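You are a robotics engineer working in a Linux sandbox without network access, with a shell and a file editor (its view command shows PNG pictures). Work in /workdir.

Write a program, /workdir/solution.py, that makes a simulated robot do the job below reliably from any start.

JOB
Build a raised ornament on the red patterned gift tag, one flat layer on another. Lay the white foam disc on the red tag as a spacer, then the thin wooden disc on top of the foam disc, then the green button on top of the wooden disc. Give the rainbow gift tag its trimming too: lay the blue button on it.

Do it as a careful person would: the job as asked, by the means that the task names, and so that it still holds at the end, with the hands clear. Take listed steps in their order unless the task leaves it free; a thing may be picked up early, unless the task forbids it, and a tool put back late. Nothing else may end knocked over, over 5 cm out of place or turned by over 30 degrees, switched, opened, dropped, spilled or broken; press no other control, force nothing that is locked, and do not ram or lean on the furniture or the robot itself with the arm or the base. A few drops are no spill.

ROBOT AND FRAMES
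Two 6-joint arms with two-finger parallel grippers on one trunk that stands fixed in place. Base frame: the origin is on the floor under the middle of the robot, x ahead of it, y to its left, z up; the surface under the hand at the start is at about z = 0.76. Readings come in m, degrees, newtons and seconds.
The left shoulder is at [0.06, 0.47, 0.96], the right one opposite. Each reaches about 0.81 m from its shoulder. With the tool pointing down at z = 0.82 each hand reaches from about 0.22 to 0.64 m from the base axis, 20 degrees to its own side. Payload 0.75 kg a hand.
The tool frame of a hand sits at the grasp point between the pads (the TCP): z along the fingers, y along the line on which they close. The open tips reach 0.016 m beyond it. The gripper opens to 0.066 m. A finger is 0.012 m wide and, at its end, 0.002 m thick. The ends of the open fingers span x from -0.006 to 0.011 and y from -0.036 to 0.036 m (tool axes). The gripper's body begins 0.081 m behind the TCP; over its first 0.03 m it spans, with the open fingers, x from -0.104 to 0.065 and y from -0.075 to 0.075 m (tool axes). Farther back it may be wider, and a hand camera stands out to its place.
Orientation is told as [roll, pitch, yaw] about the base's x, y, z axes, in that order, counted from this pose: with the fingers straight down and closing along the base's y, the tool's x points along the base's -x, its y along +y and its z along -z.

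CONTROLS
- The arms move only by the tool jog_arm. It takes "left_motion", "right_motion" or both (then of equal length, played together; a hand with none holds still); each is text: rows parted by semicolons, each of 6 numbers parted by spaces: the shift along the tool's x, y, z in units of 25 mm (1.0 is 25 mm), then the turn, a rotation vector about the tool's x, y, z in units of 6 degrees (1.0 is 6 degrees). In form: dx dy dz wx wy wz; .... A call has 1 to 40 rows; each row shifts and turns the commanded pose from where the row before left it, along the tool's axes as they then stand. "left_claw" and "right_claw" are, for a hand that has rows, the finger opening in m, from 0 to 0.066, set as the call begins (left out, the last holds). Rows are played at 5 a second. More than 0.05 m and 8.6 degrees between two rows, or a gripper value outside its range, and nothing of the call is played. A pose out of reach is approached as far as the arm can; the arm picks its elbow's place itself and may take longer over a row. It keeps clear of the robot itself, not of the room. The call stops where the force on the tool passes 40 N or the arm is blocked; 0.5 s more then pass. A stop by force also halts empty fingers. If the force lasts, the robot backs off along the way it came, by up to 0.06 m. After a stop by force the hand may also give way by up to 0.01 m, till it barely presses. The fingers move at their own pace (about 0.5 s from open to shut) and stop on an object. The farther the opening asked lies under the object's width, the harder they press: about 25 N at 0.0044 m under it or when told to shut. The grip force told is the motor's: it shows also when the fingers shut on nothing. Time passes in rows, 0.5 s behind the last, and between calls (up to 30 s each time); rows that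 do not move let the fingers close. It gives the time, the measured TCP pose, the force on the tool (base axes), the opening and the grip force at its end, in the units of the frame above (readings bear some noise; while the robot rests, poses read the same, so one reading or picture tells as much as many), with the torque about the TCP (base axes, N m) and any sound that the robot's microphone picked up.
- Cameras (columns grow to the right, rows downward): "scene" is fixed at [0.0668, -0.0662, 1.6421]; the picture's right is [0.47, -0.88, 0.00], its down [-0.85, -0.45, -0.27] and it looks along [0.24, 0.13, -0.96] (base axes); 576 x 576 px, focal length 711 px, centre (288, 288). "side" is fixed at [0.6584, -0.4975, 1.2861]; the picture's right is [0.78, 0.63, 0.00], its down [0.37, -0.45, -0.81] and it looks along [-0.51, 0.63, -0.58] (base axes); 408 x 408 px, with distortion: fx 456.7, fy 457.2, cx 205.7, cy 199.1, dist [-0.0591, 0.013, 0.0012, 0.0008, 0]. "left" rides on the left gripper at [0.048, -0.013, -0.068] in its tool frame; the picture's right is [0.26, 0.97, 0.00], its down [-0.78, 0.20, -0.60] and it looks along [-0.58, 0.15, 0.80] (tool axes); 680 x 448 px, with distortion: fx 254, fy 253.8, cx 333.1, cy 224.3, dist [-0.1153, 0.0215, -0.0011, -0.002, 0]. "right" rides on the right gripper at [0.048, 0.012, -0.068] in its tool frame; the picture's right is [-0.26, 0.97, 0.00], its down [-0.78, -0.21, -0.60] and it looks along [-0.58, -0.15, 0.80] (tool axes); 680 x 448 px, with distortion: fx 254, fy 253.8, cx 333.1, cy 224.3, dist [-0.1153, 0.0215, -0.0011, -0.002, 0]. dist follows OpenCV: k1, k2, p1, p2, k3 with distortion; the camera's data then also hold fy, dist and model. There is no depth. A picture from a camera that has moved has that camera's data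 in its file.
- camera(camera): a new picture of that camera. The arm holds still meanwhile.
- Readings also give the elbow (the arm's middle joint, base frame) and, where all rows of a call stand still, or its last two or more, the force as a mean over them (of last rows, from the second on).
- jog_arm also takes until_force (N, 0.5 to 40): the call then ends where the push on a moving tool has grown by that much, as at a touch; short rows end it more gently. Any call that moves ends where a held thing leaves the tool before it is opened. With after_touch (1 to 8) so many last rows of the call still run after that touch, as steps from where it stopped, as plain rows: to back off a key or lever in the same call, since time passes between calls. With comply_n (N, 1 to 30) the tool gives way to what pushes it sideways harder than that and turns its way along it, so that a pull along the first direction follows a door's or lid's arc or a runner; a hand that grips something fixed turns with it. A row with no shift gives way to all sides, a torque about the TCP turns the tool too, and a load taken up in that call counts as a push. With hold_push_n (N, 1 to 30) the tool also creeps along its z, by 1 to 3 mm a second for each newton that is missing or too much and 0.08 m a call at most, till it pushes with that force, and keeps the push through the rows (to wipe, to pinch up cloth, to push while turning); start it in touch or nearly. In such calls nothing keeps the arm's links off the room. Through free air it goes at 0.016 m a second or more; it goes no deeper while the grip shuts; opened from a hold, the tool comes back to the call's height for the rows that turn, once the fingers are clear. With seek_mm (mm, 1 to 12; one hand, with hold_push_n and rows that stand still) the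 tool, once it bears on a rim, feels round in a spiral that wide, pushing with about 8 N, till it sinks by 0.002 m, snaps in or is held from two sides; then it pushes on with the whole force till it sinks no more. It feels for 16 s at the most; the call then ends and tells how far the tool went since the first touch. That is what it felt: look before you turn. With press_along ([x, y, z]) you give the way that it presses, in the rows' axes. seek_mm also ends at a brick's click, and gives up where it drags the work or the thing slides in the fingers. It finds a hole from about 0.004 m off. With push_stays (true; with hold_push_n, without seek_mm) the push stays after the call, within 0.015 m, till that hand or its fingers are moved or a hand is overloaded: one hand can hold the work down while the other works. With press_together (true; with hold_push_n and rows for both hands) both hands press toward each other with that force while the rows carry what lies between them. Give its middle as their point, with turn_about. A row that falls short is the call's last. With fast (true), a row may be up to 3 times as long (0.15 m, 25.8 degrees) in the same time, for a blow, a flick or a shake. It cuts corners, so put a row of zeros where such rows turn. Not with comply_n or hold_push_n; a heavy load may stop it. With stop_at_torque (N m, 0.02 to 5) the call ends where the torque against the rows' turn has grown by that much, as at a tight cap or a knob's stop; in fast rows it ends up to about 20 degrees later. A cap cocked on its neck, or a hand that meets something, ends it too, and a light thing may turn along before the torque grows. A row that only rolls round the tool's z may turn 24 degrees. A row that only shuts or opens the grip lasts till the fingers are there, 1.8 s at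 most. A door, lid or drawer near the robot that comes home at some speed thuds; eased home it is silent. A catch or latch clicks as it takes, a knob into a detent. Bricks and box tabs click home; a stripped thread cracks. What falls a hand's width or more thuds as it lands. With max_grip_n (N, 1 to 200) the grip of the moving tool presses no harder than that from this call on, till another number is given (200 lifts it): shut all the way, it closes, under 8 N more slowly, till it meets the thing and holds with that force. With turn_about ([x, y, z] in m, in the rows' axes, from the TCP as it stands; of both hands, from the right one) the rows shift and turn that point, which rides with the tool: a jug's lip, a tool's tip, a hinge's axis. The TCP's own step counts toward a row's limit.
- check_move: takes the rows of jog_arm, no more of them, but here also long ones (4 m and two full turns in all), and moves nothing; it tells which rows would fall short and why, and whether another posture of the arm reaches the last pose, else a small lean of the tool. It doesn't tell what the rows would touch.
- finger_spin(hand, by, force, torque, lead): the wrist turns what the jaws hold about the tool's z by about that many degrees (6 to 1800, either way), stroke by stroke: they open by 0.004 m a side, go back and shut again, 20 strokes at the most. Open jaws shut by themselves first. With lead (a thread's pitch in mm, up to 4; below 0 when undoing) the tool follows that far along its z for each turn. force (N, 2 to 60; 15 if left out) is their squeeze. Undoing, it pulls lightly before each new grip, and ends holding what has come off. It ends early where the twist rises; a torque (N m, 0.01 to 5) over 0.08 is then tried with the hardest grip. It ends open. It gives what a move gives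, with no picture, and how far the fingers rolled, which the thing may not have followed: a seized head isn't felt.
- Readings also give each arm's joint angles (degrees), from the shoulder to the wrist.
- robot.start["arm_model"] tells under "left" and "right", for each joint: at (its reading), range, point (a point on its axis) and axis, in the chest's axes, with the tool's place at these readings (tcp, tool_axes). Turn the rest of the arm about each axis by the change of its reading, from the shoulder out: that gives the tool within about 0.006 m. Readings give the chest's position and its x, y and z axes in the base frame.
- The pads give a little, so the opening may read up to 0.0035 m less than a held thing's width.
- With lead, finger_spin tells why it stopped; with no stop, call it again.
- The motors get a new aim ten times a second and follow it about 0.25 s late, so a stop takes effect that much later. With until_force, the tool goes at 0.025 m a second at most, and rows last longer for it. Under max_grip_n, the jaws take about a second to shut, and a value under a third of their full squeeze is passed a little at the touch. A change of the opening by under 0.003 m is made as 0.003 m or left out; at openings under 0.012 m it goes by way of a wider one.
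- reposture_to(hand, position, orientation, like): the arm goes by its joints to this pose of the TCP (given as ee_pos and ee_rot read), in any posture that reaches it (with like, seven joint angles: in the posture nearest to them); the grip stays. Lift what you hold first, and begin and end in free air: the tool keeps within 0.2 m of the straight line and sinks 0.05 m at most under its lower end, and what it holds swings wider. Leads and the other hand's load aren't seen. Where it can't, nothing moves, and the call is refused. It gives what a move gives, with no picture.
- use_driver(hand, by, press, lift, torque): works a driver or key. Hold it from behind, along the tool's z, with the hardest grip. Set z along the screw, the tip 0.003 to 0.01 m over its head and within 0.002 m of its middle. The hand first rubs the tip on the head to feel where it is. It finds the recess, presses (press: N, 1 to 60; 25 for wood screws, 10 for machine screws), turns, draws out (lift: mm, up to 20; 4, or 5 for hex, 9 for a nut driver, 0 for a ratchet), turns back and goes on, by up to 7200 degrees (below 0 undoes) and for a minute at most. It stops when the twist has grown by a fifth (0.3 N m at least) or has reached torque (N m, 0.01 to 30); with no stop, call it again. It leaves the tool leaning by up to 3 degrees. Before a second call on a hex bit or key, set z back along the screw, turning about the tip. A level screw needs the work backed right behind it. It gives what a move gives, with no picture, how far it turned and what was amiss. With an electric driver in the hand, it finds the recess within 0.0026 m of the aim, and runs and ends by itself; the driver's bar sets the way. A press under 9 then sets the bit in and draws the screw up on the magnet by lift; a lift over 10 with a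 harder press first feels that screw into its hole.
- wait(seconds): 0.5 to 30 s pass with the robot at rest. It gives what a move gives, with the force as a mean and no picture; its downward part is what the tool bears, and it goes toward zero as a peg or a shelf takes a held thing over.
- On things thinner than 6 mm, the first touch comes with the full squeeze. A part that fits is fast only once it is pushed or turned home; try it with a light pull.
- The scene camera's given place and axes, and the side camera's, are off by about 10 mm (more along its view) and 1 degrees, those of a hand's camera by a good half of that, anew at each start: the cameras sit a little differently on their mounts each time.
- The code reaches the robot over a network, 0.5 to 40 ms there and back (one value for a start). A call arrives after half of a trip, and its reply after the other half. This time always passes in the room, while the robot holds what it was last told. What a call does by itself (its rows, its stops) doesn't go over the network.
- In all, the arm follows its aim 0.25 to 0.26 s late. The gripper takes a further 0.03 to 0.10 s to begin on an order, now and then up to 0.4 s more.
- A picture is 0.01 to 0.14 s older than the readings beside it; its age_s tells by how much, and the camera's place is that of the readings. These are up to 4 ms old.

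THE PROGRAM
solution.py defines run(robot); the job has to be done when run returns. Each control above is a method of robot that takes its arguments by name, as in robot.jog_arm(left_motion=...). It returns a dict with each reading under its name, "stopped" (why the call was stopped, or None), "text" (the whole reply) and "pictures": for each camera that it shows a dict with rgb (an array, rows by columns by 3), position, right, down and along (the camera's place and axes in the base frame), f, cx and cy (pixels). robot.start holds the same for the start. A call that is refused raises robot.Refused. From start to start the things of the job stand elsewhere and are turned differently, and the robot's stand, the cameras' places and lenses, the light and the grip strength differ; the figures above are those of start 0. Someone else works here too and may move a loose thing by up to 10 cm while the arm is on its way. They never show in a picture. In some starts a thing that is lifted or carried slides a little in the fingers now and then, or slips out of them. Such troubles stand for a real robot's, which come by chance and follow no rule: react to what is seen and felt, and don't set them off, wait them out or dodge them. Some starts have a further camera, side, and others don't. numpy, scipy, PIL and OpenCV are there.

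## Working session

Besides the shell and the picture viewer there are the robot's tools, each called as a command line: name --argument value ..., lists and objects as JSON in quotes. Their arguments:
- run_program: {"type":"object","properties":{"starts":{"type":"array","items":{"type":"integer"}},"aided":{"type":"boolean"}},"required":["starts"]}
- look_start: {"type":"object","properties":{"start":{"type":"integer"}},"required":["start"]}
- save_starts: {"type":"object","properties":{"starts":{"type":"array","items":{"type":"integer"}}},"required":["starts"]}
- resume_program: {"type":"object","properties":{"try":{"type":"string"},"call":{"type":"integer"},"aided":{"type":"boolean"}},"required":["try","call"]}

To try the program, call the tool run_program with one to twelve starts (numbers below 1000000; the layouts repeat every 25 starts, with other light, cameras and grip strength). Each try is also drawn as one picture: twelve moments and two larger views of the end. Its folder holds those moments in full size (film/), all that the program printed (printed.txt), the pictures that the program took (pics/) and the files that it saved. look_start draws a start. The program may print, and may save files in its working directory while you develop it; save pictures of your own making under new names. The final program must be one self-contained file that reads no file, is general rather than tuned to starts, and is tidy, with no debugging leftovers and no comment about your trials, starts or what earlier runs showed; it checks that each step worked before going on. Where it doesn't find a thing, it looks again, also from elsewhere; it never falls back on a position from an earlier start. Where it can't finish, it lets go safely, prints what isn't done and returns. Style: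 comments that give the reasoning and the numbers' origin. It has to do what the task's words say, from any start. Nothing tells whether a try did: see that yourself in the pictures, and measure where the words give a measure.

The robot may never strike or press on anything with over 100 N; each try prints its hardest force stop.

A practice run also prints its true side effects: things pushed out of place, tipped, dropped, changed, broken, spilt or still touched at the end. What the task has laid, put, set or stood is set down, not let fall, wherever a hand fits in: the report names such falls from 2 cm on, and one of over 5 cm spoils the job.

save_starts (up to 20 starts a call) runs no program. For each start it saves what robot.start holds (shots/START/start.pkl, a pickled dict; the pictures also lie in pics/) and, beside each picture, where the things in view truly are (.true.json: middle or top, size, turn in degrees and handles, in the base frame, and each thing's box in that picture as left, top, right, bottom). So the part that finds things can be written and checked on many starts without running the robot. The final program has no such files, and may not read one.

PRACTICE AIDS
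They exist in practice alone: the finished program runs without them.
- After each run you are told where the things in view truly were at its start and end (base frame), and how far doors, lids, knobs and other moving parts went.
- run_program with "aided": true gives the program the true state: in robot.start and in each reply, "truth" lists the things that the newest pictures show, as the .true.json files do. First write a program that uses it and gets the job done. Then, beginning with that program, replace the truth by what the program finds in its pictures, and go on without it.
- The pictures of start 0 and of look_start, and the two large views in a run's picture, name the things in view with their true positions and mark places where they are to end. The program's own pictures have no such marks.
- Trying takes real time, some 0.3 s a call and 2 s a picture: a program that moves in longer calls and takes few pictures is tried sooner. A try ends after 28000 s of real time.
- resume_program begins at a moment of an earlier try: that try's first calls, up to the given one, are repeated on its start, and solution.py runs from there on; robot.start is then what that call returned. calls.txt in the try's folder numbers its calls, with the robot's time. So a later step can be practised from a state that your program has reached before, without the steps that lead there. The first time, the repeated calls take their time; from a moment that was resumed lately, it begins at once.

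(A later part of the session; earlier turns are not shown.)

run_program --starts '[2003,3104,4205,5306,6407,7508,8609,9710,10811,11912,13013,14114]' --aided true

```text
start 2003: the program ran to its end; ended at 284 s after 184 calls; force stops 0; side effects: none; picture: runs/021_start2003/film.png
truly, at the start (base frame, m): spare dauber foam middle [0.449, -0.176, 0.763], turned 21.0 degrees; red gift tag middle [0.345, -0.067, 0.76], turned -25.0 degrees; wooden disc middle [0.43, -0.091, 0.762], turned 139.0 degrees; green button middle [0.38, -0.211, 0.761], turned 96.0 degrees; blue button middle [0.503, 0.142, 0.761], turned -22.0 degrees; rainbow gift tag middle [0.344, 0.088, 0.761], turned -41.0 degrees; gem picker pen middle [0.611, -0.36, 0.765], turned 83.0 degrees; tweezer leg middle [0.621, -0.413, 0.764], turned to -0.0 degrees (shut 0.0, open 5.0); steel tweezers middle [0.612, -0.418, 0.764], turned 177.0 degrees; craft mat middle [0.715, -0.1, 0.761], turned -90.0 degrees; glue cap middle [0.715, -0.34, 0.77], turned -90.0 degrees
truly, at the end (base frame, m): spare dauber foam middle [0.343, -0.07, 0.764], turned 33.0 degrees; red gift tag middle [0.345, -0.067, 0.76], turned -24.0 degrees; wooden disc middle [0.342, -0.071, 0.769], turned 149.0 degrees; green button middle [0.343, -0.071, 0.773], turned 111.0 degrees; blue button middle [0.343, 0.09, 0.764], turned -39.0 degrees; rainbow gift tag middle [0.344, 0.088, 0.761], turned -41.0 degrees; green blank tag middle [0.605, 0.362, 0.76], turned -96.0 degrees; steel tweezers middle [0.612, -0.418, 0.764], turned 177.0 degrees; tweezer leg middle [0.621, -0.413, 0.764], turned to -0.0 degrees (shut 0.0, open 5.0); gem picker pen middle [0.611, -0.36, 0.765], turned 83.0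 degrees; gold gem box lid middle [0.723, -0.475, 0.776], turned to -0.0 degrees (shut 0.0, open 150.0); glue cap middle [0.715, -0.34, 0.77], turned -90.0 degrees; gold gem box middle [0.725, -0.475, 0.768], turned -104.0 degrees
truly, parts that move: tweezer leg turns from 0 (shut) to 5 (open) degrees: -0 at the start, -0 to -0 on the way, -0 at the end; gold gem box lid turns from 0 (shut) to 150 (open) degrees: -0 at the start, -0 to -0 on the way, -0 at the end
cpu 45 s

start 3104: the program ran to its end; ended at 256 s after 168 calls; force stops 0; side effects: none; picture: runs/021_start3104/film.png
truly, at the start (base frame, m): spare dauber foam middle [0.489, -0.035, 0.763], turned -12.0 degrees; red gift tag middle [0.392, -0.167, 0.76], turned 122.0 degrees; wooden disc middle [0.398, -0.088, 0.762], turned -96.0 degrees; green button middle [0.511, -0.166, 0.761], turned -34.0 degrees; blue button middle [0.422, 0.072, 0.761], turned -61.0 degrees; rainbow gift tag middle [0.344, 0.072, 0.761], turned 37.0 degrees; gem picker pen middle [0.611, -0.36, 0.765], turned 83.0 degrees; tweezer leg middle [0.621, -0.413, 0.764], turned to -0.0 degrees (shut 0.0, open 5.0); steel tweezers middle [0.612, -0.418, 0.764], turned 177.0 degrees; glue cap middle [0.715, -0.34, 0.77], turned -90.0 degrees; gold gem box lid middle [0.723, -0.475, 0.776], turned to -0.0 degrees (shut 0.0, open 150.0); gold glitter word middle [0.77, -0.25, 0.763], turned -90.0 degrees; gold gem box middle [0.725, -0.475, 0.768], turned -104.0 degrees; craft mat middle [0.715, -0.1, 0.761], turned -90.0 degrees; triangular gem tray middle [0.785, -0.393, 0.764], turned -78.0 degrees; green blank tag middle [0.605, 0.362, 0.76], turned -96.0 degrees
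truly, at the end (base frame, m): spare dauber foam middle [0.393, -0.167, 0.764], turned -13.0 degrees; red gift tag middle [0.392, -0.167, 0.76], turned 122.0 degrees; wooden disc middle [0.393, -0.167, 0.769], turned -102.0 degrees; green button middle [0.393, -0.168, 0.773], turned -27.0 degrees; blue button middle [0.344, 0.074, 0.764], turned -68.0 degrees; rainbow gift tag middle [0.344, 0.072, 0.761], turned 37.0 degrees; blue blank tag middle [0.61, 0.438, 0.76], turned -85.0 degrees; green blank tag middle [0.605, 0.362, 0.76], turned -96.0 degrees; gem picker pen middle [0.611, -0.36, 0.765], turned 83.0 degrees; steel tweezers middle [0.612, -0.418, 0.764], turned 177.0 degrees; tweezer leg middle [0.621, -0.413, 0.764], turned to -0.0 degrees (shut 0.0, open 5.0); embossing heat tool middle [0.609, 0.637, 0.787], turned -82.0 degrees; gold gem box lid middle [0.723, -0.475, 0.776], turned to -0.0 degrees (shut 0.0, open 150.0); glue cap middle [0.715, -0.34, 0.77], turned -90.0 degrees; pink ink pad lid middle [0.735, 0.41, 0.774], turned -86.0 degrees; gold gem box middle [0.725, -0.475, 0.768], turned -104.0 degrees
truly, parts that move: tweezer leg turns from 0 (shut) to 5 (open) degrees: -0 at the start, -0 to -0 on the way, -0 at the end; gold gem box lid turns from 0 (shut) to 150 (open) degrees: -0 at the start, -0 to -0 on the way, -0 at the end
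cpu 46 s

start 4205: the program ran to its end; ended at 268 s after 168 calls; force stops 0; side effects: none; picture: runs/021_start4205/film.png
truly, at the start (base frame, m): spare dauber foam middle [0.449, -0.116, 0.763], turned -129.0 degrees; red gift tag middle [0.356, -0.099, 0.76], turned -152.0 degrees; wooden disc middle [0.437, 0.051, 0.762], turned 156.0 degrees; green button middle [0.342, -0.212, 0.761], turned 50.0 degrees; blue button middle [0.42, 0.201, 0.761], turned -9.0 degrees; rainbow gift tag middle [0.31, 0.173, 0.761], turned -48.0 degrees; gem picker pen middle [0.561, -0.31, 0.765], turned 83.0 degrees; tweezer leg middle [0.571, -0.363, 0.764], turned to -0.0 degrees (shut 0.0, open 5.0); steel tweezers middle [0.562, -0.368, 0.764], turned 177.0 degrees; green blank tag middle [0.555, 0.412, 0.76], turned -96.0 degrees; white blank tag middle [0.705, 0.218, 0.76], turned -87.0 degrees; glue cap middle [0.665, -0.29, 0.77], turned -90.0 degrees; clear mounting tape middle [0.726, 0.149, 0.765], turned -90.0 degrees; craft mat middle [0.665, -0.05, 0.761], turned -90.0 degrees; vellum backing middle [0.72, 0.06, 0.762], turned -90.0 degrees; cream blank tag middle [0.7, 0.292, 0.76], turned -94.0 degrees
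truly, at the end (base frame, m): spare dauber foam middle [0.356, -0.098, 0.764], turned -120.0 degrees; red gift tag middle [0.356, -0.099, 0.76], turned -152.0 degrees; wooden disc middle [0.356, -0.099, 0.769], turned 153.0 degrees; green button middle [0.355, -0.101, 0.773], turned 60.0 degrees; blue button middle [0.31, 0.176, 0.764], turned -23.0 degrees; rainbow gift tag middle [0.311, 0.173, 0.761], turned -48.0 degrees; steel tweezers middle [0.562, -0.368, 0.764], turned 177.0 degrees; tweezer leg middle [0.571, -0.363, 0.764], turned to -0.0 degrees (shut 0.0, open 5.0); gem picker pen middle [0.561, -0.31, 0.765], turned 83.0 degrees; gold gem box lid middle [0.673, -0.425, 0.776], turned to -0.0 degrees (shut 0.0, open 150.0); gold gem box middle [0.675, -0.425, 0.768], turned -104.0 degrees; glue cap middle [0.665, -0.29, 0.77], turned -90.0 degrees; brown blank tag middle [0.708, 0.368, 0.76], turned -88.0 degrees; cream blank tag middle [0.7, 0.292, 0.76], turned -94.0 degrees; triangular gem tray middle [0.735, -0.343, 0.764], turned -78.0 degrees; silver gem box lid middle [0.743, -0.428, 0.776], turned to -0.0 degrees (shut 0.0, open 150.0)
truly, parts that move: tweezer leg turns from 0 (shut) to 5 (open) degrees: -0 at the start, -0 to -0 on the way, -0 at the end; gold gem box lid turns from 0 (shut) to 150 (open) degrees: -0 at the start, -0 to -0 on the way, -0 at the end; silver gem box lid turns from 0 (shut) to 150 (open) degrees: -0 at the start, -0 to -0 on the way, -0 at the end
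cpu 47 s

start 5306: the program ran to its end; ended at 263 s after 169 calls; force stops 0; side effects: none; picture: runs/021_start5306/film.png
truly, at the start (base frame, m): spare dauber foam middle [0.402, -0.031, 0.763], turned 160.0 degrees; red gift tag middle [0.293, -0.106, 0.76], turned -25.0 degrees; wooden disc middle [0.391, -0.164, 0.762], turned 146.0 degrees; green button middle [0.372, -0.202, 0.761], turned 78.0 degrees; blue button middle [0.41, 0.03, 0.761], turned -23.0 degrees; rainbow gift tag middle [0.261, 0.038, 0.761], turned -79.0 degrees; gem picker pen middle [0.561, -0.36, 0.765], turned 83.0 degrees; craft mat middle [0.665, -0.1, 0.761], turned -90.0 degrees; glue cap middle [0.665, -0.34, 0.77], turned -90.0 degrees; craft glue bottle middle [0.724, -0.13, 0.774], turned -90.0 degrees; gold glitter word middle [0.72, -0.25, 0.763], turned -90.0 degrees; vellum backing middle [0.72, 0.01, 0.762], turned -90.0 degrees; triangular gem tray middle [0.735, -0.393, 0.764], turned -78.0 degrees
truly, at the end (base frame, m): spare dauber foam middle [0.297, -0.101, 0.764], turned 169.0 degrees; red gift tag middle [0.293, -0.106, 0.76], turned -25.0 degrees; wooden disc middle [0.295, -0.101, 0.769], turned 160.0 degrees; green button middle [0.295, -0.101, 0.773], turned 93.0 degrees; blue button middle [0.261, 0.039, 0.764], turned -36.0 degrees; rainbow gift tag middle [0.261, 0.038, 0.761], turned -79.0 degrees; blue blank tag middle [0.56, 0.438, 0.76], turned -85.0 degrees; green blank tag middle [0.555, 0.362, 0.76], turned -96.0 degrees; steel tweezers middle [0.562, -0.418, 0.764], turned 177.0 degrees; tweezer leg middle [0.571, -0.413, 0.764], turned to -0.0 degrees (shut 0.0, open 5.0); gem picker pen middle [0.561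, -0.36, 0.765], turned 83.0 degrees; gold gem box lid middle [0.673, -0.475, 0.776], turned to -0.0 degrees (shut 0.0, open 150.0); glue cap middle [0.665, -0.34, 0.77], turned -90.0 degrees; gold gem box middle [0.675, -0.475, 0.768], turned -104.0 degrees; triangular gem tray middle [0.735, -0.393, 0.764], turned -78.0 degrees; silver gem box lid middle [0.743, -0.478, 0.776], turned to -0.0 degrees (shut 0.0, open 150.0)
truly, parts that move: tweezer leg turns from 0 (shut) to 5 (open) degrees: -0 at the start, -0 to -0 on the way, -0 at the end; gold gem box lid turns from 0 (shut) to 150 (open) degrees: -0 at the start, -0 to -0 on the way, -0 at the end; silver gem box lid turns from 0 (shut) to 150 (open) degrees: -0 at the start, -0 to -0 on the way, -0 at the end
cpu 47 s

start 6407: the program ran to its end; ended at 406 s after 267 calls; force stops 0; side effects: none; picture: runs/021_start6407/film.png
truly, at the start (base frame, m): spare dauber foam middle [0.336, -0.043, 0.763], turned 151.0 degrees; red gift tag middle [0.364, -0.166, 0.76], turned 38.0 degrees; wooden disc middle [0.406, -0.073, 0.762], turned 116.0 degrees; green button middle [0.447, -0.198, 0.761], turned 40.0 degrees; blue button middle [0.422, -0.041, 0.761], turned -119.0 degrees; rainbow gift tag middle [0.366, 0.045, 0.761], turned -46.0 degrees; gem picker pen middle [0.561, -0.31, 0.765], turned 83.0 degrees; tweezer leg middle [0.571, -0.363, 0.764], turned to -0.0 degrees (shut 0.0, open 5.0); steel tweezers middle [0.562, -0.368, 0.764], turned 177.0 degrees; glue cap middle [0.665, -0.29, 0.77], turned -90.0 degrees; gold gem box lid middle [0.673, -0.425, 0.776], turned to -0.0 degrees (shut 0.0, open 150.0); gold gem box middle [0.675, -0.425, 0.768], turned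 -104.0 degrees; triangular gem tray middle [0.735, -0.343, 0.764], turned -78.0 degrees; silver gem box lid middle [0.743, -0.428, 0.776], turned to -0.0 degrees (shut 0.0, open 150.0); silver gem box middle [0.745, -0.428, 0.768], turned -84.0 degrees; gold glitter word middle [0.72, -0.2, 0.763], turned -90.0 degrees
truly, at the end (base frame, m): spare dauber foam middle [0.363, -0.169, 0.764], turned 140.0 degrees; red gift tag middle [0.364, -0.167, 0.76], turned 38.0 degrees; wooden disc middle [0.362, -0.169, 0.769], turned 107.0 degrees; green button middle [0.363, -0.169, 0.773], turned 125.0 degrees; blue button middle [0.365, 0.042, 0.764], turned -107.0 degrees; rainbow gift tag middle [0.366, 0.044, 0.761], turned -46.0 degrees; green blank tag middle [0.555, 0.412, 0.76], turned -96.0 degrees; blue blank tag middle [0.56, 0.488, 0.76], turned -85.0 degrees; steel tweezers middle [0.562, -0.368, 0.764], turned 177.0 degrees; tweezer leg middle [0.571, -0.363, 0.764], turned to -0.0 degrees (shut 0.0, open 5.0); gem picker pen middle [0.561, -0.31, 0.765], turned 83.0 degrees; gold gem box lid middle [0.673, -0.425, 0.776], turned to -0.0 degrees (shut 0.0, open 150.0); gold gem box middle [0.675, -0.425, 0.768], turned -104.0 degrees; pink ink pad lid middle [0.685, 0.46, 0.774], turned -86.0 degrees; pink ink pad middle [0.685, 0.46, 0.767], turned -86.0 degrees; glue cap middle [0.665, -0.29, 0.77], turned -90.0 degrees
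truly, parts that move: tweezer leg turns from 0 (shut) to 5 (open) degrees: -0 at the start, -0 to -0 on the way, -0 at the end; gold gem box lid turns from 0 (shut) to 150 (open) degrees: -0 at the start, -0 to -0 on the way, -0 at the end; silver gem box lid turns from 0 (shut) to 150 (open) degrees: -0 at the start, -0 to -0 on the way, -0 at the end
  137 #76 p18 STOPPED stopped in row 5 (right hand): the held thing left the tool; the commanded pose is now the measured one
136.6 A move failed: stopped in row 5 (right hand): the held thing left the tool; the commanded pose is now the measured one.
  217 #133 p27 STOPPED stopped in row 8 (right hand): the held thing left the tool; the commanded pose is now the measured one
217.4 A move failed: stopped in row 8 (right hand): the held thing left the tool; the commanded pose is now the measured one.
  250 #156 p30 STOPPED stopped in row 1 (right hand): the held thing left the tool; the commanded pose is now the measured one
250.1 A move failed: stopped in row 1 (right hand): the held thing left the tool; the commanded pose is now the measured one.
  337 #220 p40 STOPPED stopped in row 4 (right hand): the held thing left the tool; the commanded pose is now the measured one
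337.2 A move failed: stopped in row 4 (right hand): the held thing left the tool; the commanded pose is now the measured one.
cpu 60 s

start 7508: the program ran to its end; ended at 284 s after 183 calls; force stops 0; side effects: none; picture: runs/021_start7508/film.png
truly, at the start (base frame, m): spare dauber foam middle [0.449, -0.046, 0.763], turned 162.0 degrees; red gift tag middle [0.341, -0.019, 0.76], turned -90.0 degrees; wooden disc middle [0.455, -0.002, 0.762], turned -164.0 degrees; green button middle [0.467, -0.132, 0.761], turned 104.0 degrees; blue button middle [0.451, 0.172, 0.761], turned 104.0 degrees; rainbow gift tag middle [0.314, 0.12, 0.761], turned -179.0 degrees; green blank tag middle [0.605, 0.412, 0.76], turned -96.0 degrees; blue blank tag middle [0.61, 0.488, 0.76], turned -85.0 degrees; cream blank tag middle [0.75, 0.292, 0.76], turned -94.0 degrees; brown blank tag middle [0.758, 0.368, 0.76], turned -88.0 degrees; white blank tag middle [0.755, 0.218, 0.76], turned -87.0 degrees; pink ink pad lid middle [0.735, 0.46, 0.774], turned -86.0 degrees; pink ink pad middle [0.735, 0.46, 0.767], turned -86.0 degrees; blue ink pad lid middle [0.74, 0.545, 0.774], turned -95.0 degrees; blue ink pad middle [0.74, 0.545, 0.767], turned -95.0 degrees; pink ink dauber middle [0.825, 0.475, 0.794], turned -90.0 degrees
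truly, at the end (base frame, m): spare dauber foam middle [0.342, -0.019, 0.764], turned 170.0 degrees; red gift tag middle [0.341, -0.019, 0.76], turned -90.0 degrees; wooden disc middle [0.342, -0.02, 0.769], turned -155.0 degrees; green button middle [0.342, -0.021, 0.773], turned 122.0 degrees; blue button middle [0.314, 0.122, 0.764], turned 85.0 degrees; rainbow gift tag middle [0.314, 0.12, 0.761], turned -179.0 degrees; green blank tag middle [0.605, 0.412, 0.76], turned -96.0 degrees; blue blank tag middle [0.61, 0.488, 0.76], turned -85.0 degrees; steel tweezers middle [0.612, -0.367, 0.764], turned 177.0 degrees; tweezer leg middle [0.621, -0.363, 0.764], turned to -0.0 degrees (shut 0.0, open 5.0); gem picker pen middle [0.612, -0.309, 0.765], turned 83.0 degrees; embossing heat tool middle [0.609, 0.687, 0.787], turned -82.0 degrees; gold gem box lid middle [0.723, -0.425, 0.776], turned to -0.0 degrees (shut 0.0, open 150.0); gold gem box middle [0.725, -0.425, 0.768], turned -104.0 degrees; glue cap middle [0.715, -0.29, 0.77], turned -90.0 degrees
truly, parts that move: heat tool switch slides from 0 (shut) to 10 (open) mm: -0 at the start, -0 to -0 on the way, -0 at the end; tweezer leg turns from 0 (shut) to 5 (open) degrees: -0 at the start, -0 to -0 on the way, -0 at the end; gold gem box lid turns from 0 (shut) to 150 (open) degrees: -0 at the start, -0 to -0 on the way, -0 at the end
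cpu 45 s

start 8609: the program ran to its end; ended at 171 s after 85 calls; force stops 0; side effects: none; picture: runs/021_start8609/film.png
truly, at the start (base frame, m): spare dauber foam middle [0.404, -0.002, 0.763], turned -83.0 degrees; red gift tag middle [0.28, -0.07, 0.76], turned 69.0 degrees; wooden disc middle [0.462, 0.026, 0.762], turned -99.0 degrees; green button middle [0.429, -0.122, 0.761], turned -144.0 degrees; blue button middle [0.429, 0.182, 0.761], turned 20.0 degrees; rainbow gift tag middle [0.286, 0.106, 0.761], turned 154.0 degrees; green blank tag middle [0.555, 0.412, 0.76], turned -96.0 degrees; blue blank tag middle [0.56, 0.488, 0.76], turned -85.0 degrees; cream blank tag middle [0.7, 0.292, 0.76], turned -94.0 degrees; white blank tag middle [0.705, 0.218, 0.76], turned -87.0 degrees; brown blank tag middle [0.708, 0.368, 0.76], turned -88.0 degrees; pink ink pad lid middle [0.685, 0.46, 0.774], turned -86.0 degrees; pink ink pad middle [0.685, 0.46, 0.767], turned -86.0 degrees; clear mounting tape middle [0.726, 0.149, 0.765], turned -90.0 degrees; gem picker pen middle [0.561, -0.31, 0.765], turned 83.0 degrees; blue ink pad lid middle [0.69, 0.545, 0.774], turned -95.0 degrees
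truly, at the end (base frame, m): spare dauber foam middle [0.279, -0.069, 0.764], turned -94.0 degrees; red gift tag middle [0.28, -0.071, 0.76], turned 69.0 degrees; wooden disc middle [0.462, 0.026, 0.762], turned -99.0 degrees; green button middle [0.429, -0.122, 0.761], turned -144.0 degrees; blue button middle [0.429, 0.182, 0.761], turned 20.0 degrees; rainbow gift tag middle [0.286, 0.106, 0.761], turned 154.0 degrees; steel tweezers middle [0.562, -0.368, 0.764], turned 177.0 degrees; tweezer leg middle [0.571, -0.363, 0.764], turned to -0.0 degrees (shut 0.0, open 5.0); gem picker pen middle [0.561, -0.31, 0.765], turned 83.0 degrees; gold gem box lid middle [0.673, -0.425, 0.776], turned to -0.0 degrees (shut 0.0, open 150.0); gold gem box middle [0.675, -0.425, 0.768], turned -104.0 degrees; glue cap middle [0.665, -0.29, 0.77], turned -90.0 degrees; triangular gem tray middle [0.735, -0.343, 0.764], turned -78.0 degrees; silver gem box lid middle [0.743, -0.428, 0.776], turned to -0.0 degrees (shut 0.0, open 150.0); silver gem box middle [0.745, -0.428, 0.768], turned -84.0 degrees; hole punch lever middle [0.768, -0.513, 0.805], turned to -0.0 degrees (shut 0.0, open 21.0)
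truly, parts that move: heat tool switch slides from 0 (shut) to 10 (open) mm: -0 at the start, -0 to -0 on the way, -0 at the end; tweezer leg turns from 0 (shut) to 5 (open) degrees: -0 at the start, -0 to -0 on the way, -0 at the end; gold gem box lid turns from 0 (shut) to 150 (open) degrees: -0 at the start, -0 to -0 on the way, -0 at the end; silver gem box lid turns from 0 (shut) to 150 (open) degrees: -0 at the start, -0 to -0 on the way, -0 at the end; embossing folder lid turns from 0 (shut) to 115 (open) degrees: -0 at the start, -0 to -0 on the way, -0 at the end; hole punch lever turns from 0 (shut) to 21 (open) degrees: -0 at the start, -0 to -0 on the way, -0 at the end
138.9 A move failed: the right arm is far off its pose.
141.1 A move failed: the right arm is far off its pose.
149.2 A move failed: the right arm is far off its pose.
151.2 A move failed: the right arm is far off its pose.
153.2 A move failed: the right arm is far off its pose.
155.2 A move failed: the right arm is far off its pose.
157.1 A move failed: the right arm is far off its pose.
159.0 A move failed: the right arm is far off its pose.
161.0 A move failed: the right arm is far off its pose.
162.9 A move failed: the right arm is far off its pose.
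164.8 A move failed: the right arm is far off its pose.
166.8 A move failed: the right arm is far off its pose.
168.7 A move failed: the right arm is far off its pose.
170.7 A move failed: the right arm is far off its pose.
170.7 Not done: the wooden disc isn't seen to be laid on the white foam disc.
170.7 Not done: the green button isn't seen to be laid on the wooden disc.
170.7 Not done: the blue button isn't seen to be laid on the rainbow gift tag.
cpu 32 s

start 9710: the program ran to its end; ended at 282 s after 177 calls; force stops 0; side effects: none; picture: runs/021_start9710/film.png
truly, at the start (base frame, m): spare dauber foam middle [0.428, -0.001, 0.763], turned 166.0 degrees; red gift tag middle [0.326, -0.063, 0.76], turned -168.0 degrees; wooden disc middle [0.459, -0.1, 0.762], turned 43.0 degrees; green button middle [0.407, -0.181, 0.761], turned 110.0 degrees; blue button middle [0.397, 0.2, 0.761], turned -83.0 degrees; rainbow gift tag middle [0.398, 0.12, 0.761], turned -102.0 degrees; gem picker pen middle [0.561, -0.31, 0.765], turned 83.0 degrees; tweezer leg middle [0.571, -0.363, 0.764], turned to -0.0 degrees (shut 0.0, open 5.0); steel tweezers middle [0.562, -0.368, 0.764], turned 177.0 degrees; craft mat middle [0.665, -0.05, 0.761], turned -90.0 degrees; white blank tag middle [0.705, 0.218, 0.76], turned -87.0 degrees; clear mounting tape middle [0.726, 0.149, 0.765], turned -90.0 degrees; vellum backing middle [0.72, 0.06, 0.762], turned -90.0 degrees; glue cap middle [0.665, -0.29, 0.77], turned -90.0 degrees; green blank tag middle [0.555, 0.412, 0.76], turned -96.0 degrees; cream blank tag middle [0.7, 0.292, 0.76], turned -94.0 degrees
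truly, at the end (base frame, m): spare dauber foam middle [0.326, -0.063, 0.764], turned 169.0 degrees; red gift tag middle [0.326, -0.063, 0.76], turned -168.0 degrees; wooden disc middle [0.326, -0.063, 0.769], turned 57.0 degrees; green button middle [0.326, -0.065, 0.773], turned 129.0 degrees; blue button middle [0.398, 0.122, 0.764], turned -91.0 degrees; rainbow gift tag middle [0.398, 0.12, 0.761], turned -102.0 degrees; steel tweezers middle [0.562, -0.368, 0.764], turned 177.0 degrees; tweezer leg middle [0.571, -0.363, 0.764], turned to -0.0 degrees (shut 0.0, open 5.0); gem picker pen middle [0.561, -0.31, 0.765], turned 83.0 degrees; gold gem box lid middle [0.673, -0.425, 0.776], turned to -0.0 degrees (shut 0.0, open 150.0); gold gem box middle [0.675, -0.425, 0.768], turned -104.0 degrees; glue cap middle [0.665, -0.29, 0.77], turned -90.0 degrees; brown blank tag middle [0.708, 0.368, 0.76], turned -88.0 degrees; cream blank tag middle [0.7, 0.292, 0.76], turned -94.0 degrees; embossing folder lid middle [0.589, -0.754, 0.798], turned to -0.0 degrees (shut 0.0, open 115.0); triangular gem tray middle [0.735, -0.343, 0.764], turned -78.0 degrees
truly, parts that move: tweezer leg turns from 0 (shut) to 5 (open) degrees: -0 at the start, -0 to -0 on the way, -0 at the end; gold gem box lid turns from 0 (shut) to 150 (open) degrees: -0 at the start, -0 to -0 on the way, -0 at the end; embossing folder lid turns from 0 (shut) to 115 (open) degrees: -0 at the start, -0 to -0 on the way, -0 at the end
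cpu 47 s

start 10811: the program ran to its end; ended at 247 s after 154 calls; force stops 0; side effects: none; picture: runs/021_start10811/film.png
truly, at the start (base frame, m): spare dauber foam middle [0.46, -0.063, 0.763], turned 84.0 degrees; red gift tag middle [0.292, -0.079, 0.76], turned 98.0 degrees; wooden disc middle [0.39, 0.0, 0.762], turned 122.0 degrees; green button middle [0.397, -0.219, 0.761], turned -19.0 degrees; blue button middle [0.434, 0.031, 0.761], turned 64.0 degrees; rainbow gift tag middle [0.252, 0.03, 0.761], turned 95.0 degrees; gem picker pen middle [0.562, -0.309, 0.765], turned 83.0 degrees; tweezer leg middle [0.571, -0.363, 0.764], turned to -0.0 degrees (shut 0.0, open 5.0); steel tweezers middle [0.562, -0.367, 0.764], turned 177.0 degrees; glue cap middle [0.665, -0.29, 0.77], turned -90.0 degrees; gold gem box lid middle [0.673, -0.425, 0.776], turned to -0.0 degrees (shut 0.0, open 150.0); gold gem box middle [0.675, -0.425, 0.768], turned -104.0 degrees; gold glitter word middle [0.72, -0.2, 0.763], turned -90.0 degrees; craft mat middle [0.665, -0.05, 0.761], turned -90.0 degrees; triangular gem tray middle [0.735, -0.343, 0.764], turned -78.0 degrees; craft glue bottle middle [0.724, -0.08, 0.774], turned -90.0 degrees
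truly, at the end (base frame, m): spare dauber foam middle [0.291, -0.082, 0.764], turned 97.0 degrees; red gift tag middle [0.292, -0.079, 0.76], turned 97.0 degrees; wooden disc middle [0.291, -0.083, 0.769], turned 126.0 degrees; green button middle [0.29, -0.085, 0.773], turned 4.0 degrees; blue button middle [0.255, 0.029, 0.764], turned 45.0 degrees; rainbow gift tag middle [0.252, 0.03, 0.761], turned 95.0 degrees; green blank tag middle [0.555, 0.412, 0.76], turned -96.0 degrees; blue blank tag middle [0.56, 0.488, 0.76], turned -85.0 degrees; steel tweezers middle [0.562, -0.367, 0.764], turned 177.0 degrees; tweezer leg middle [0.571, -0.363, 0.764], turned to -0.0 degrees (shut 0.0, open 5.0); gem picker pen middle [0.562, -0.309, 0.765], turned 83.0 degrees; gold gem box lid middle [0.673, -0.425, 0.776], turned to -0.0 degrees (shut 0.0, open 150.0); pink ink pad lid middle [0.685, 0.46, 0.774], turned -86.0 degrees; gold gem box middle [0.675, -0.425, 0.768], turned -104.0 degrees; pink ink pad middle [0.685, 0.46, 0.767], turned -86.0 degrees; glue cap middle [0.665, -0.29, 0.77], turned -90.0 degrees
truly, parts that move: tweezer leg turns from 0 (shut) to 5 (open) degrees: -0 at the start, -0 to -0 on the way, -0 at the end; gold gem box lid turns from 0 (shut) to 150 (open) degrees: -0 at the start, -0 to -0 on the way, -0 at the end; silver gem box lid turns from 0 (shut) to 150 (open) degrees: -0 at the start, -0 to -0 on the way, -0 at the end; hole punch lever turns from 0 (shut) to 21 (open) degrees: -0 at the start, -0 to -0 on the way, -0 at the end; embossing folder lid turns from 0 (shut) to 115 (open) degrees: -0 at the start, -0 to -0 on the way, -0 at the end; press bed slides from 0 (shut) to 210 (open) mm: 0 at the start, 0 to 0 on the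 way, 0 at the end
cpu 46 s

start 11912: the program ran to its end; ended at 268 s after 165 calls; force stops 0; side effects: none; picture: runs/021_start11912/film.png
truly, at the start (base frame, m): spare dauber foam middle [0.448, -0.114, 0.763], turned 86.0 degrees; red gift tag middle [0.255, 0.001, 0.76], turned -159.0 degrees; wooden disc middle [0.455, -0.01, 0.762], turned 30.0 degrees; green button middle [0.35, -0.147, 0.761], turned -113.0 degrees; blue button middle [0.35, 0.041, 0.761], turned -14.0 degrees; rainbow gift tag middle [0.435, 0.11, 0.761], turned 138.0 degrees; craft mat middle [0.665, 0.0, 0.761], turned -90.0 degrees; vellum backing middle [0.72, 0.11, 0.762], turned -90.0 degrees; craft glue bottle middle [0.724, -0.03, 0.774], turned -90.0 degrees; gem picker pen middle [0.561, -0.26, 0.765], turned 83.0 degrees; clear mounting tape middle [0.726, 0.199, 0.765], turned -90.0 degrees; white blank tag middle [0.705, 0.268, 0.76], turned -87.0 degrees; tweezer leg middle [0.571, -0.313, 0.764], turned to -0.0 degrees (shut 0.0, open 5.0); steel tweezers middle [0.562, -0.318, 0.764], turned 177.0 degrees; cream blank tag middle [0.7, 0.342, 0.76], turned -94.0 degrees; green blank tag middle [0.555, 0.462, 0.76], turned -96.0 degrees
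truly, at the end (base frame, m): spare dauber foam middle [0.257, 0.002, 0.764], turned 105.0 degrees; red gift tag middle [0.255, 0.001, 0.76], turned -159.0 degrees; wooden disc middle [0.256, 0.002, 0.769], turned 48.0 degrees; green button middle [0.256, 0.002, 0.773], turned -95.0 degrees; blue button middle [0.437, 0.109, 0.764], turned -2.0 degrees; rainbow gift tag middle [0.435, 0.11, 0.761], turned 138.0 degrees; steel tweezers middle [0.562, -0.318, 0.764], turned 177.0 degrees; tweezer leg middle [0.571, -0.313, 0.764], turned to -0.0 degrees (shut 0.0, open 5.0); gem picker pen middle [0.561, -0.26, 0.765], turned 83.0 degrees; gold gem box lid middle [0.673, -0.375, 0.776], turned to -0.0 degrees (shut 0.0, open 150.0); gold gem box middle [0.675, -0.375, 0.768], turned -104.0 degrees; embossing folder lid middle [0.589, -0.704, 0.798], turned to -0.0 degrees (shut 0.0, open 115.0); press bed middle [0.59, -0.705, 0.791], slid to 0.0 (shut 0.0, open 0.21); glue cap middle [0.665, -0.24, 0.77], turned -90.0 degrees; cream blank tag middle [0.7, 0.342, 0.76], turned -94.0 degrees; silver gem box lid middle [0.743, -0.378, 0.776], turned to -0.0 degrees (shut 0.0, open 150.0)
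truly, parts that move: tweezer leg turns from 0 (shut) to 5 (open) degrees: -0 at the start, -0 to -0 on the way, -0 at the end; gold gem box lid turns from 0 (shut) to 150 (open) degrees: -0 at the start, -0 to -0 on the way, -0 at the end; embossing folder lid turns from 0 (shut) to 115 (open) degrees: -0 at the start, -0 to -0 on the way, -0 at the end; press bed slides from 0 (shut) to 210 (open) mm: 0 at the start, 0 to 0 on the way, 0 at the end; silver gem box lid turns from 0 (shut) to 150 (open) degrees: -0 at the start, -0 to -0 on the way, -0 at the end
cpu 47 s

start 13013: the program ran to its end; ended at 279 s after 177 calls; force stops 0; side effects: none; picture: runs/021_start13013/film.png
truly, at the start (base frame, m): spare dauber foam middle [0.511, -0.174, 0.763], turned -177.0 degrees; red gift tag middle [0.418, -0.031, 0.76], turned -57.0 degrees; wooden disc middle [0.455, 0.077, 0.762], turned -84.0 degrees; green button middle [0.551, -0.209, 0.761], turned 179.0 degrees; blue button middle [0.424, 0.067, 0.761], turned 91.0 degrees; rainbow gift tag middle [0.485, 0.171, 0.761], turned 60.0 degrees
truly, at the end (base frame, m): spare dauber foam middle [0.421, -0.027, 0.764], turned -167.0 degrees; red gift tag middle [0.418, -0.031, 0.76], turned -57.0 degrees; wooden disc middle [0.421, -0.027, 0.769], turned -100.0 degrees; green button middle [0.42, -0.029, 0.773], turned -158.0 degrees; blue button middle [0.486, 0.169, 0.764], turned 103.0 degrees; rainbow gift tag middle [0.485, 0.171, 0.761], turned 60.0 degrees; green blank tag middle [0.655, 0.412, 0.76], turned -96.0 degrees; blue blank tag middle [0.66, 0.488, 0.76], turned -85.0 degrees; steel tweezers middle [0.662, -0.368, 0.764], turned 177.0 degrees; tweezer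 leg middle [0.671, -0.363, 0.764], turned to -0.0 degrees (shut 0.0, open 5.0); gem picker pen middle [0.661, -0.31, 0.765], turned 83.0 degrees; embossing heat tool middle [0.659, 0.687, 0.787], turned -82.0 degrees
truly, parts that move: tweezer leg turns from 0 (shut) to 5 (open) degrees: -0 at the start, -0 to -0 on the way, -0 at the end; gold gem box lid turns from 0 (shut) to 150 (open) degrees: -0 at the start, -0 to -0 on the way, -0 at the end
cpu 46 s

start 14114: the program ran to its end; ended at 438 s after 288 calls; force stops 0; side effects: none; picture: runs/021_start14114/film.png
truly, at the start (base frame, m): spare dauber foam middle [0.428, -0.082, 0.763], turned -25.0 degrees; red gift tag middle [0.376, -0.007, 0.76], turned 102.0 degrees; wooden disc middle [0.47, -0.004, 0.762], turned -62.0 degrees; green button middle [0.408, -0.166, 0.761], turned -103.0 degrees; blue button middle [0.477, 0.08, 0.761], turned -161.0 degrees; rainbow gift tag middle [0.404, 0.162, 0.761], turned -107.0 degrees; gem picker pen middle [0.611, -0.31, 0.765], turned 83.0 degrees; green blank tag middle [0.605, 0.412, 0.76], turned -96.0 degrees; tweezer leg middle [0.621, -0.363, 0.764], turned to -0.0 degrees (shut 0.0, open 5.0); steel tweezers middle [0.612, -0.368, 0.764], turned 177.0 degrees; glue cap middle [0.715, -0.29, 0.77], turned -90.0 degrees; blue blank tag middle [0.61, 0.488, 0.76], turned -85.0 degrees; craft mat middle [0.715, -0.05, 0.761], turned -90.0 degrees; white blank tag middle [0.755, 0.218, 0.76], turned -87.0 degrees; cream blank tag middle [0.75, 0.292, 0.76], turned -94.0 degrees; craft glue bottle middle [0.774, -0.08, 0.774], turned -90.0 degrees
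truly, at the end (base frame, m): spare dauber foam middle [0.382, -0.004, 0.764], turned -8.0 degrees; red gift tag middle [0.376, -0.005, 0.76], turned 102.0 degrees; wooden disc middle [0.382, -0.005, 0.769], turned -33.0 degrees; green button middle [0.382, -0.006, 0.773], turned -46.0 degrees; blue button middle [0.405, 0.164, 0.764], turned -159.0 degrees; rainbow gift tag middle [0.404, 0.162, 0.761], turned -107.0 degrees; green blank tag middle [0.605, 0.412, 0.76], turned -96.0 degrees; steel tweezers middle [0.612, -0.368, 0.764], turned 177.0 degrees; tweezer leg middle [0.621, -0.363, 0.764], turned to -0.0 degrees (shut 0.0, open 5.0); gem picker pen middle [0.611, -0.31, 0.765], turned 83.0 degrees; gold gem box lid middle [0.723, -0.425, 0.776], turned to -0.0 degrees (shut 0.0, open 150.0); gold gem box middle [0.725, -0.425, 0.768], turned -104.0 degrees; glue cap middle [0.715, -0.29, 0.77], turned -90.0 degrees; brown blank tag middle [0.758, 0.368, 0.76], turned -88.0 degrees
truly, parts that move: tweezer leg turns from 0 (shut) to 5 (open) degrees: -0 at the start, -0 to -0 on the way, -0 at the end; gold gem box lid turns from 0 (shut) to 150 (open) degrees: -0 at the start, -0 to -0 on the way, -0 at the end
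cpu 62 s
```

```bash
cd /workdir; grep -A60 "LAID white" runs/021_start8609/log.txt | cut -c1-150 | head -48; cat dev/k4.py; python3 dev/k4.py 021_start8609 62 76
```

```text
  110 #60 p13 LAID white foam disc [-0.6  2.6  0.4]
  112 #61 p13 near [-1.2  2.1 -5.3  0.9  0.4 -0. ] [-0.  -0.9  0.   0.8  0.3 -0.4]
  114 #62 p13 near [-0.5  1.5 -5.   0.9  0.2  0. ] [-0.  -0.9  0.   0.8  0.3 -0.4]
  120 #63 p13 near [-3.4 -2.1  4.8 -1.2 -0.6  0. ] [-0.  -0.9  0.   0.8  0.3 -0.4]
  120 #64 p14 locate red gift tag [ 0.278 -0.072  0.76 ] 160.0 0.52
  120 #64 p14 locate rainbow gift tag [0.284 0.104 0.76 ] 245.00000000000003 1.06
  120 #64 p14 sight blue button [0.427 0.181 0.76 ] 0.98
  120 #64 p14 sight green button [ 0.426 -0.122  0.76 ] 0.84
  120 #64 p14 sight wooden disc [ 0.208 -0.042  0.76 ] 0.48
  120 #64 p14 sight white foam disc [ 0.2764 -0.0694  0.7604] 0.97
  120 #64 p14 plan wooden disc right 0.9 [  0.     153.462   61.5027] white foam disc
  130 #65 p14 near [ 1.  -0.1 -3.  -0.4 -0.3  0. ] [0. 0. 0. 0. 0. 0.]
  131 #66 p14 near [ 0.8  0.5 12.3 -0.7 -0.2 -0.3] [0. 0. 0. 0. 0. 0.]
  131 #67 p15 look right 0.72 [  4.2 -10.3  -0.3  -1.7   1.6  -2.4]
  131 #67 p15 close wooden disc 0.5
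  131 #67 p15 measure wooden disc [ 0.211  -0.0385  0.76  ] [0.  1.5 0. ] 0.36
  133 #68 p15 near [ 7.8  1.  23.   0.1 -0.7 -0.4] [0. 0. 0. 0. 0. 0.]
  134 #69 p15 near [10.4  3.9 19.9  0.9 -1.3  0.3] [ 0.4  1.6  0.8  0.5 -2.2 -0.1]
  136 #70 p15 near [ 7.5  0.6 17.9  0.2 -0.7  0.3] [ 0.9  2.5  1.6  1.3 -2.5  0.1]
  137 #71 p15 near [ 4.5  1.1 25.3  0.6 -0.7  0.3] [ 1.3  2.5  2.2  1.8 -2.5  0.5]
  139 #72 p15 near [ 3.2  1.3 30.4  0.9 -0.7  0. ] [ 1.5  2.5  2.5  2.2 -2.5  0.7]
  139 #72 p15 PRINT A move failed: the right arm is far off its pose.
  141 #73 p15 near [20.8  7.6 61.6  2.5 -2.8  1.1] [0. 0. 0. 0. 0. 0.]
  141 #73 p15 PRINT A move failed: the right arm is far off its pose.
  149 #74 p15 near [21.7  5.8 48.2  3.9 -1.9  0.8] [0. 0. 0. 0. 0. 0.]
  149 #74 p15 PRINT A move failed: the right arm is far off its pose.
  151 #75 p15 near [21.6  6.8 48.1  3.7 -1.9  0.9] [0. 0. 0. 0. 0. 0.]
  151 #75 p15 PRINT A move failed: the right arm is far off its pose.
  153 #76 p15 near [20.6  5.6 46.8  3.7 -1.7  1. ] [0. 0. 0. 0. 0. 0.]
  153 #76 p15 PRINT A move failed: the right arm is far off its pose.
  155 #77 p15 near [21.6  6.3 48.1  3.9 -2.   1.1] [0. 0. 0. 0. 0. 0.]
  155 #77 p15 PRINT A move failed: the right arm is far off its pose.
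  157 #78 p15 near [22.8  6.6 49.7  3.7 -2.2  1. ] [0. 0. 0. 0. 0. 0.]
  157 #78 p15 PRINT A move failed: the right arm is far off its pose.
  159 #79 p15 near [21.6  6.  48.4  3.7 -2.   1. ] [0. 0. 0. 0. 0. 0.]
  159 #79 p15 PRINT A move failed: the right arm is far off its pose.
  161 #80 p15 near [23.   7.1 49.4  3.7 -2.3  1.1] [0. 0. 0. 0. 0. 0.]
  161 #80 p15 PRINT A move failed: the right arm is far off its pose.
  163 #81 p15 near [22.3  6.  48.2  3.9 -2.1  1.1] [0. 0. 0. 0. 0. 0.]
  163 #81 p15 PRINT A move failed: the right arm is far off its pose.
  165 #82 p15 near [23.1  5.1 48.8  3.6 -2.1  1.1] [0. 0. 0. 0. 0. 0.]
  165 #82 p15 PRINT A move failed: the right arm is far off its pose.
  167 #83 p15 near [22.7  6.5 49.4  3.9 -2.   1. ] [0. 0. 0. 0. 0. 0.]
  167 #83 p15 PRINT A move failed: the right arm is far off its pose.
  169 #84 p15 near [22.2  5.5 48.3  3.7 -2.   1.1] [0. 0. 0. 0. 0. 0.]
  169 #84 p15 PRINT A move failed: the right arm is far off its pose.
  171 #85 p15 near [22.   6.9 47.6  3.6 -2.1  1. ] [0. 0. 0. 0. 0. 0.]
  171 #85 p15 PRINT A move failed: the right arm is far off its pose.
import pickle,sys,numpy as np
np.set_printoptions(precision=0,suppress=True,linewidth=200)
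L=pickle.load(open(f'runs/{sys.argv[1]}/log.pkl','rb'))['log']
for i in range(int(sys.argv[2]),int(sys.argv[3])+1):
    k,kw,r=L[i-1]
    if k!='jog_arm': print(i,k); continue
    s='left' if 'left_motion' in kw else 'right'
    print(i,s[0],len(kw[s+'_motion'].split(';')),np.array(r[s+'_ee_pos'])*1000,np.array(r[s+'_ee_rot']),'J',np.array(r[s+'_joint angles'])[[0,1,3,4,5,6]],'F',np.array(r[s+'_wrist_force']),'gap',round(r[s+'_finger_gap']*1000))
62 l 4 [273. -78. 861.] [  1.  -5. -69.] J [69. 52. 45. -1. 78.  0.] F [-0.  0. -3.] gap 40
63 l 29 [352. 418. 955.] [-4. -2. -1.] J [  7. -10. 121.   4.  66.   5.] F [-1.  1.  1.] gap 66
64 camera
65 r 37 [206. -34. 856.] [ -2.   2. 156.] J [ 73.  28.  91.  -3.  60. -82.] F [ 4. 13.  0.] gap 66
66 r 6 [205. -33. 827.] [ -1.   2. 156.] J [ 73.  31.  92.  -3.  57. -81.] F [1. 4. 5.] gap 35
67 camera
68 r 6 [211. -25. 809.] [ -3.   1. 155.] J [ 72.  33.  91.  -2.  53. -82.] F [2. 3. 6.] gap 35
69 r 6 [214. -22. 806.] [ -4.   2. 156.] J [ 72.  34.  91.  -2.  52. -83.] F [ 1. -1.  4.] gap 35
70 r 6 [211. -26. 804.] [ -3.   1. 156.] J [ 72.  34.  92.  -2.  52. -83.] F [1. 1. 2.] gap 35
71 r 6 [208. -25. 812.] [ -3.   1. 156.] J [ 72.  32.  92.  -2.  53. -83.] F [3. 8. 3.] gap 35
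72 r 6 [207. -25. 817.] [ -3.   1. 156.] J [ 72.  32.  92.  -2.  53. -83.] F [2. 4. 6.] gap 35
73 r 8 [228. -17. 922.] [ -7.   3. 157.] J [ 71.  24.  84.  -3.  66. -85.] F [ 4. 14.  2.] gap 35
74 r 38 [ 378. -414.  998.] [ 5. -4.  3.] J [  7.  -8. 112.   5.  73.   2.] F [3. 1. 2.] gap 66
75 r 7 [ 377. -413.  998.] [ 5. -4.  3.] J [  7.  -8. 112.   5.  73.   2.] F [9. 1. 1.] gap 66
76 r 7 [ 376. -414.  997.] [ 5. -4.  3.] J [  7.  -8. 112.   5.  73.   2.] F [-1.  0. -4.] gap 66
```

```bash
cd /workdir; grep -v " near " runs/021_start14114/log.txt | grep -E "plan|PRINT|LAID|felt|lowered|off|grip|held|TRUE (wood|green)" | cut -c1-130
```

```text
    8 #3 p1    TRUE wood (0.47, -0.004, 0.762) 0 -62.0
    8 #3 p1    TRUE green (0.408, -0.166, 0.761) 0 -103.0
   40 #20 p8 plan white foam disc right 0.3 [ 0.     46.3712 55.5126] red gift tag
   76 #32 p10 felt True 0.71 [-0.4 -0.2  0.7 -0.   0.  -0.2] bias 0.0
   85 #37 p10 grip 0.0242 [-1.9 -2.   1.4 -0.5  0.4 -0. ] [ 1.4  0.  17.4]
  102 #52 p12 lowered True [ 0.9  0.4 -0.6 -0.1  0.  -0. ]
  108 #57 p13 LAID white foam disc [1.2 1.3 0.4]
  117 #61 p14 plan wooden disc left 2.2 [ 12.     -49.3294 -56.469 ] white foam disc
  133 #70 p16 felt True 0.46 [-0.  -0.   0.5  0.1  0.2  0.2] bias 0.71
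  134 #71 p16 grip 0.0237 [1.  0.6 0.6 0.1 0.4 0.4] [ 6. -0. 18.]
  141 #76 p17    TRUE wood (0.377, -0.003, 0.777) 0 -69.0
  141 #76 p17 held [ 6.1  0.3 18. ]
  146 #80 p17 lowered False [-0.8  1.9  0.4  0.5  0.1 -0.1]
  146 #81 p18    TRUE wood (0.377, -0.004, 0.77) 0 -69.0
  146 #81 p18 held [ 5.7  0.1 18.1]
  146 #81 p18 off [-0.6  1.7  0.1]
  155 #89 p18 lowered False [-1.2  0.9  0.5  0.4  0.3  0.1]
  155 #90 p19    TRUE wood (0.377, -0.005, 0.77) 0 -69.0
  155 #90 p19 held [ 6.3  0.5 18. ]
  155 #90 p19 off [-0.8  0.9  0.8]
  160 #94 p20    TRUE wood (0.376, -0.006, 0.769) 0 -69.0
  160 #94 p20 LAID wooden disc [-1.3 -0.9  7. ]
  170 #98 p21 plan green button right 0.3 [ 0.     40.7636 55.5473] wooden disc
  188 #110 p23 felt True -0.4 [-0.9  0.1 -0.4 -0.2  0.5 -0.3] bias 0.93
  189 #111 p23 grip 0.0145 [ 1.  -1.3 -0.3 -0.2  0.1 -0.5] [ 3.8  0.  16.6]
  200 #118 p24    TRUE green (0.377, -0.004, 0.784) 0 -88.0
  200 #118 p24 held [ 3.2  0.1 16.6]
  212 #127 p24 lowered False [-0.3 -1.1  0.4 -0.2  0.4 -0.1]
  212 #128 p25    TRUE green (0.376, -0.008, 0.773) 0 -88.0
  212 #128 p25 held [ 3.4 -0.1 16.6]
  212 #128 p25 off [-0.6 -1.6  0.2]
  224 #138 p25 lowered False [-1.   0.4 -0.9 -0.3  0.3 -0.2]
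  224 #139 p26    TRUE green (0.375, -0.005, 0.772) 0 -87.0
  224 #139 p26 held [ 3.4 -0.1 16.6]
  224 #139 p26 off [-0.9  1.1 -0.8]
  229 #143 p27    TRUE wood (0.384, -0.011, 0.769) 0 -69.0
  229 #143 p27    TRUE green (0.384, -0.01, 0.773) 0 -89.0
  229 #143 p27 LAID green button [-2.9  2.1  4. ]
  238 #147 p28 plan wooden disc left 0.5 [  4.     -56.4629 -56.365 ] white foam disc
  259 #158 p30 felt False 3.28 [ 0.6 -0.3  3.3  0.3 -0.  -0.2] bias 0.71
  260 #159 p30 grip 0.0145 [ 1.8 -2.3  3.3 -0.3 -0.3 -0.2] [ 8. -0. 20.]
  265 #164 p31    TRUE wood (0.39, -0.01, 0.769) 0 -61.0
  265 #164 p31    TRUE green (0.38, -0.008, 0.78) 6 -67.0
  275 #173 p31 lowered False [ 1.2 -0.3  2.  -0.  -0.1  0.2]
  275 #174 p32    TRUE green (0.385, -0.011, 0.776) 6 -67.0
  275 #174 p32 off [ 0.7 -0.4  2. ]
  282 #179 p33    TRUE wood (0.411, -0.001, 0.762) 0 -58.0
  282 #179 p33    TRUE green (0.407, -0.005, 0.766) 0 -71.0
  291 #183 p34 plan wooden disc right 1.2 [ 8.     30.4745 55.0169] white foam disc
  311 #197 p36 felt True -0.12 [-0.1 -0.3 -0.1  0.   0.2 -0.1] bias 0.71
  312 #198 p36 grip 0.0235 [ 0.3 -0.5 -0.  -0.1 -0.  -0.2] [ 5.2  0.  17.3]
  322 #205 p37    TRUE wood (0.381, -0.007, 0.78) 1 -33.0
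  322 #205 p37    TRUE green (0.377, -0.011, 0.783) 1 -46.0
  322 #205 p37 held [ 4.5 -0.1 17.4]
  328 #211 p37 lowered False [ 0.6 -1.1  0.5 -0.3  0.3 -0.2]
  328 #212 p38    TRUE wood (0.382, -0.005, 0.77) 0 -33.0
  328 #212 p38    TRUE green (0.378, -0.009, 0.773) 0 -46.0
  328 #212 p38 held [ 4.3  0.  17.4]
  328 #212 p38 off [ 0.5 -0.8  0.4]
  333 #216 p39    TRUE wood (0.382, -0.005, 0.769) 0 -33.0
  333 #216 p39 LAID wooden disc [ 0.5 -1.3  7. ]
  342 #220 p40 plan green button right 0.4 [ 4.     55.2187 55.1894] wooden disc
  359 #230 p42 felt False 0.64 [-1.3 -0.4  0.6 -0.5  0.2 -0.2] bias 0.65
  360 #231 p42 grip 0.0145 [-0.8 -0.8  0.5 -0.6  0.  -0.3] [ 3.4 -0.  17.6]
  370 #239 p43    TRUE green (0.385, -0.002, 0.788) 0 -47.0
  370 #239 p43 held [ 3.1 -0.1 17.6]
  376 #245 p43 lowered False [ 0.2 -0.5  1.2  0.  -0.1  0.1]
  376 #246 p44    TRUE green (0.382, -0.006, 0.774) 1 -46.0
  376 #246 p44 held [ 3.1 -0.1 17.6]
  376 #246 p44 off [ 0.1 -0.6  1.1]
  380 #249 p45    TRUE green (0.382, -0.006, 0.773) 0 -46.0
  380 #249 p45 LAID green button [-0.2 -0.6  4. ]
  389 #253 p46 plan blue button left 0.4 [  0.     -43.3028 -42.024 ] rainbow gift tag
  411 #267 p48 felt True 0.07 [0.  0.1 0.1 0.  0.1 0.1] bias 0.65
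  412 #268 p48 grip 0.0147 [ 2.3  1.4 -0.   0.  -0.2  0.2] [ 4.8 -0.  16.6]
  419 #273 p49 held [ 3.8 -0.4 16.6]
  428 #281 p50 lowered True [-0.6  0.   0.3 -0.1  0.1 -0.1]
  432 #285 p51 LAID blue button [1.  1.6 3. ]
```

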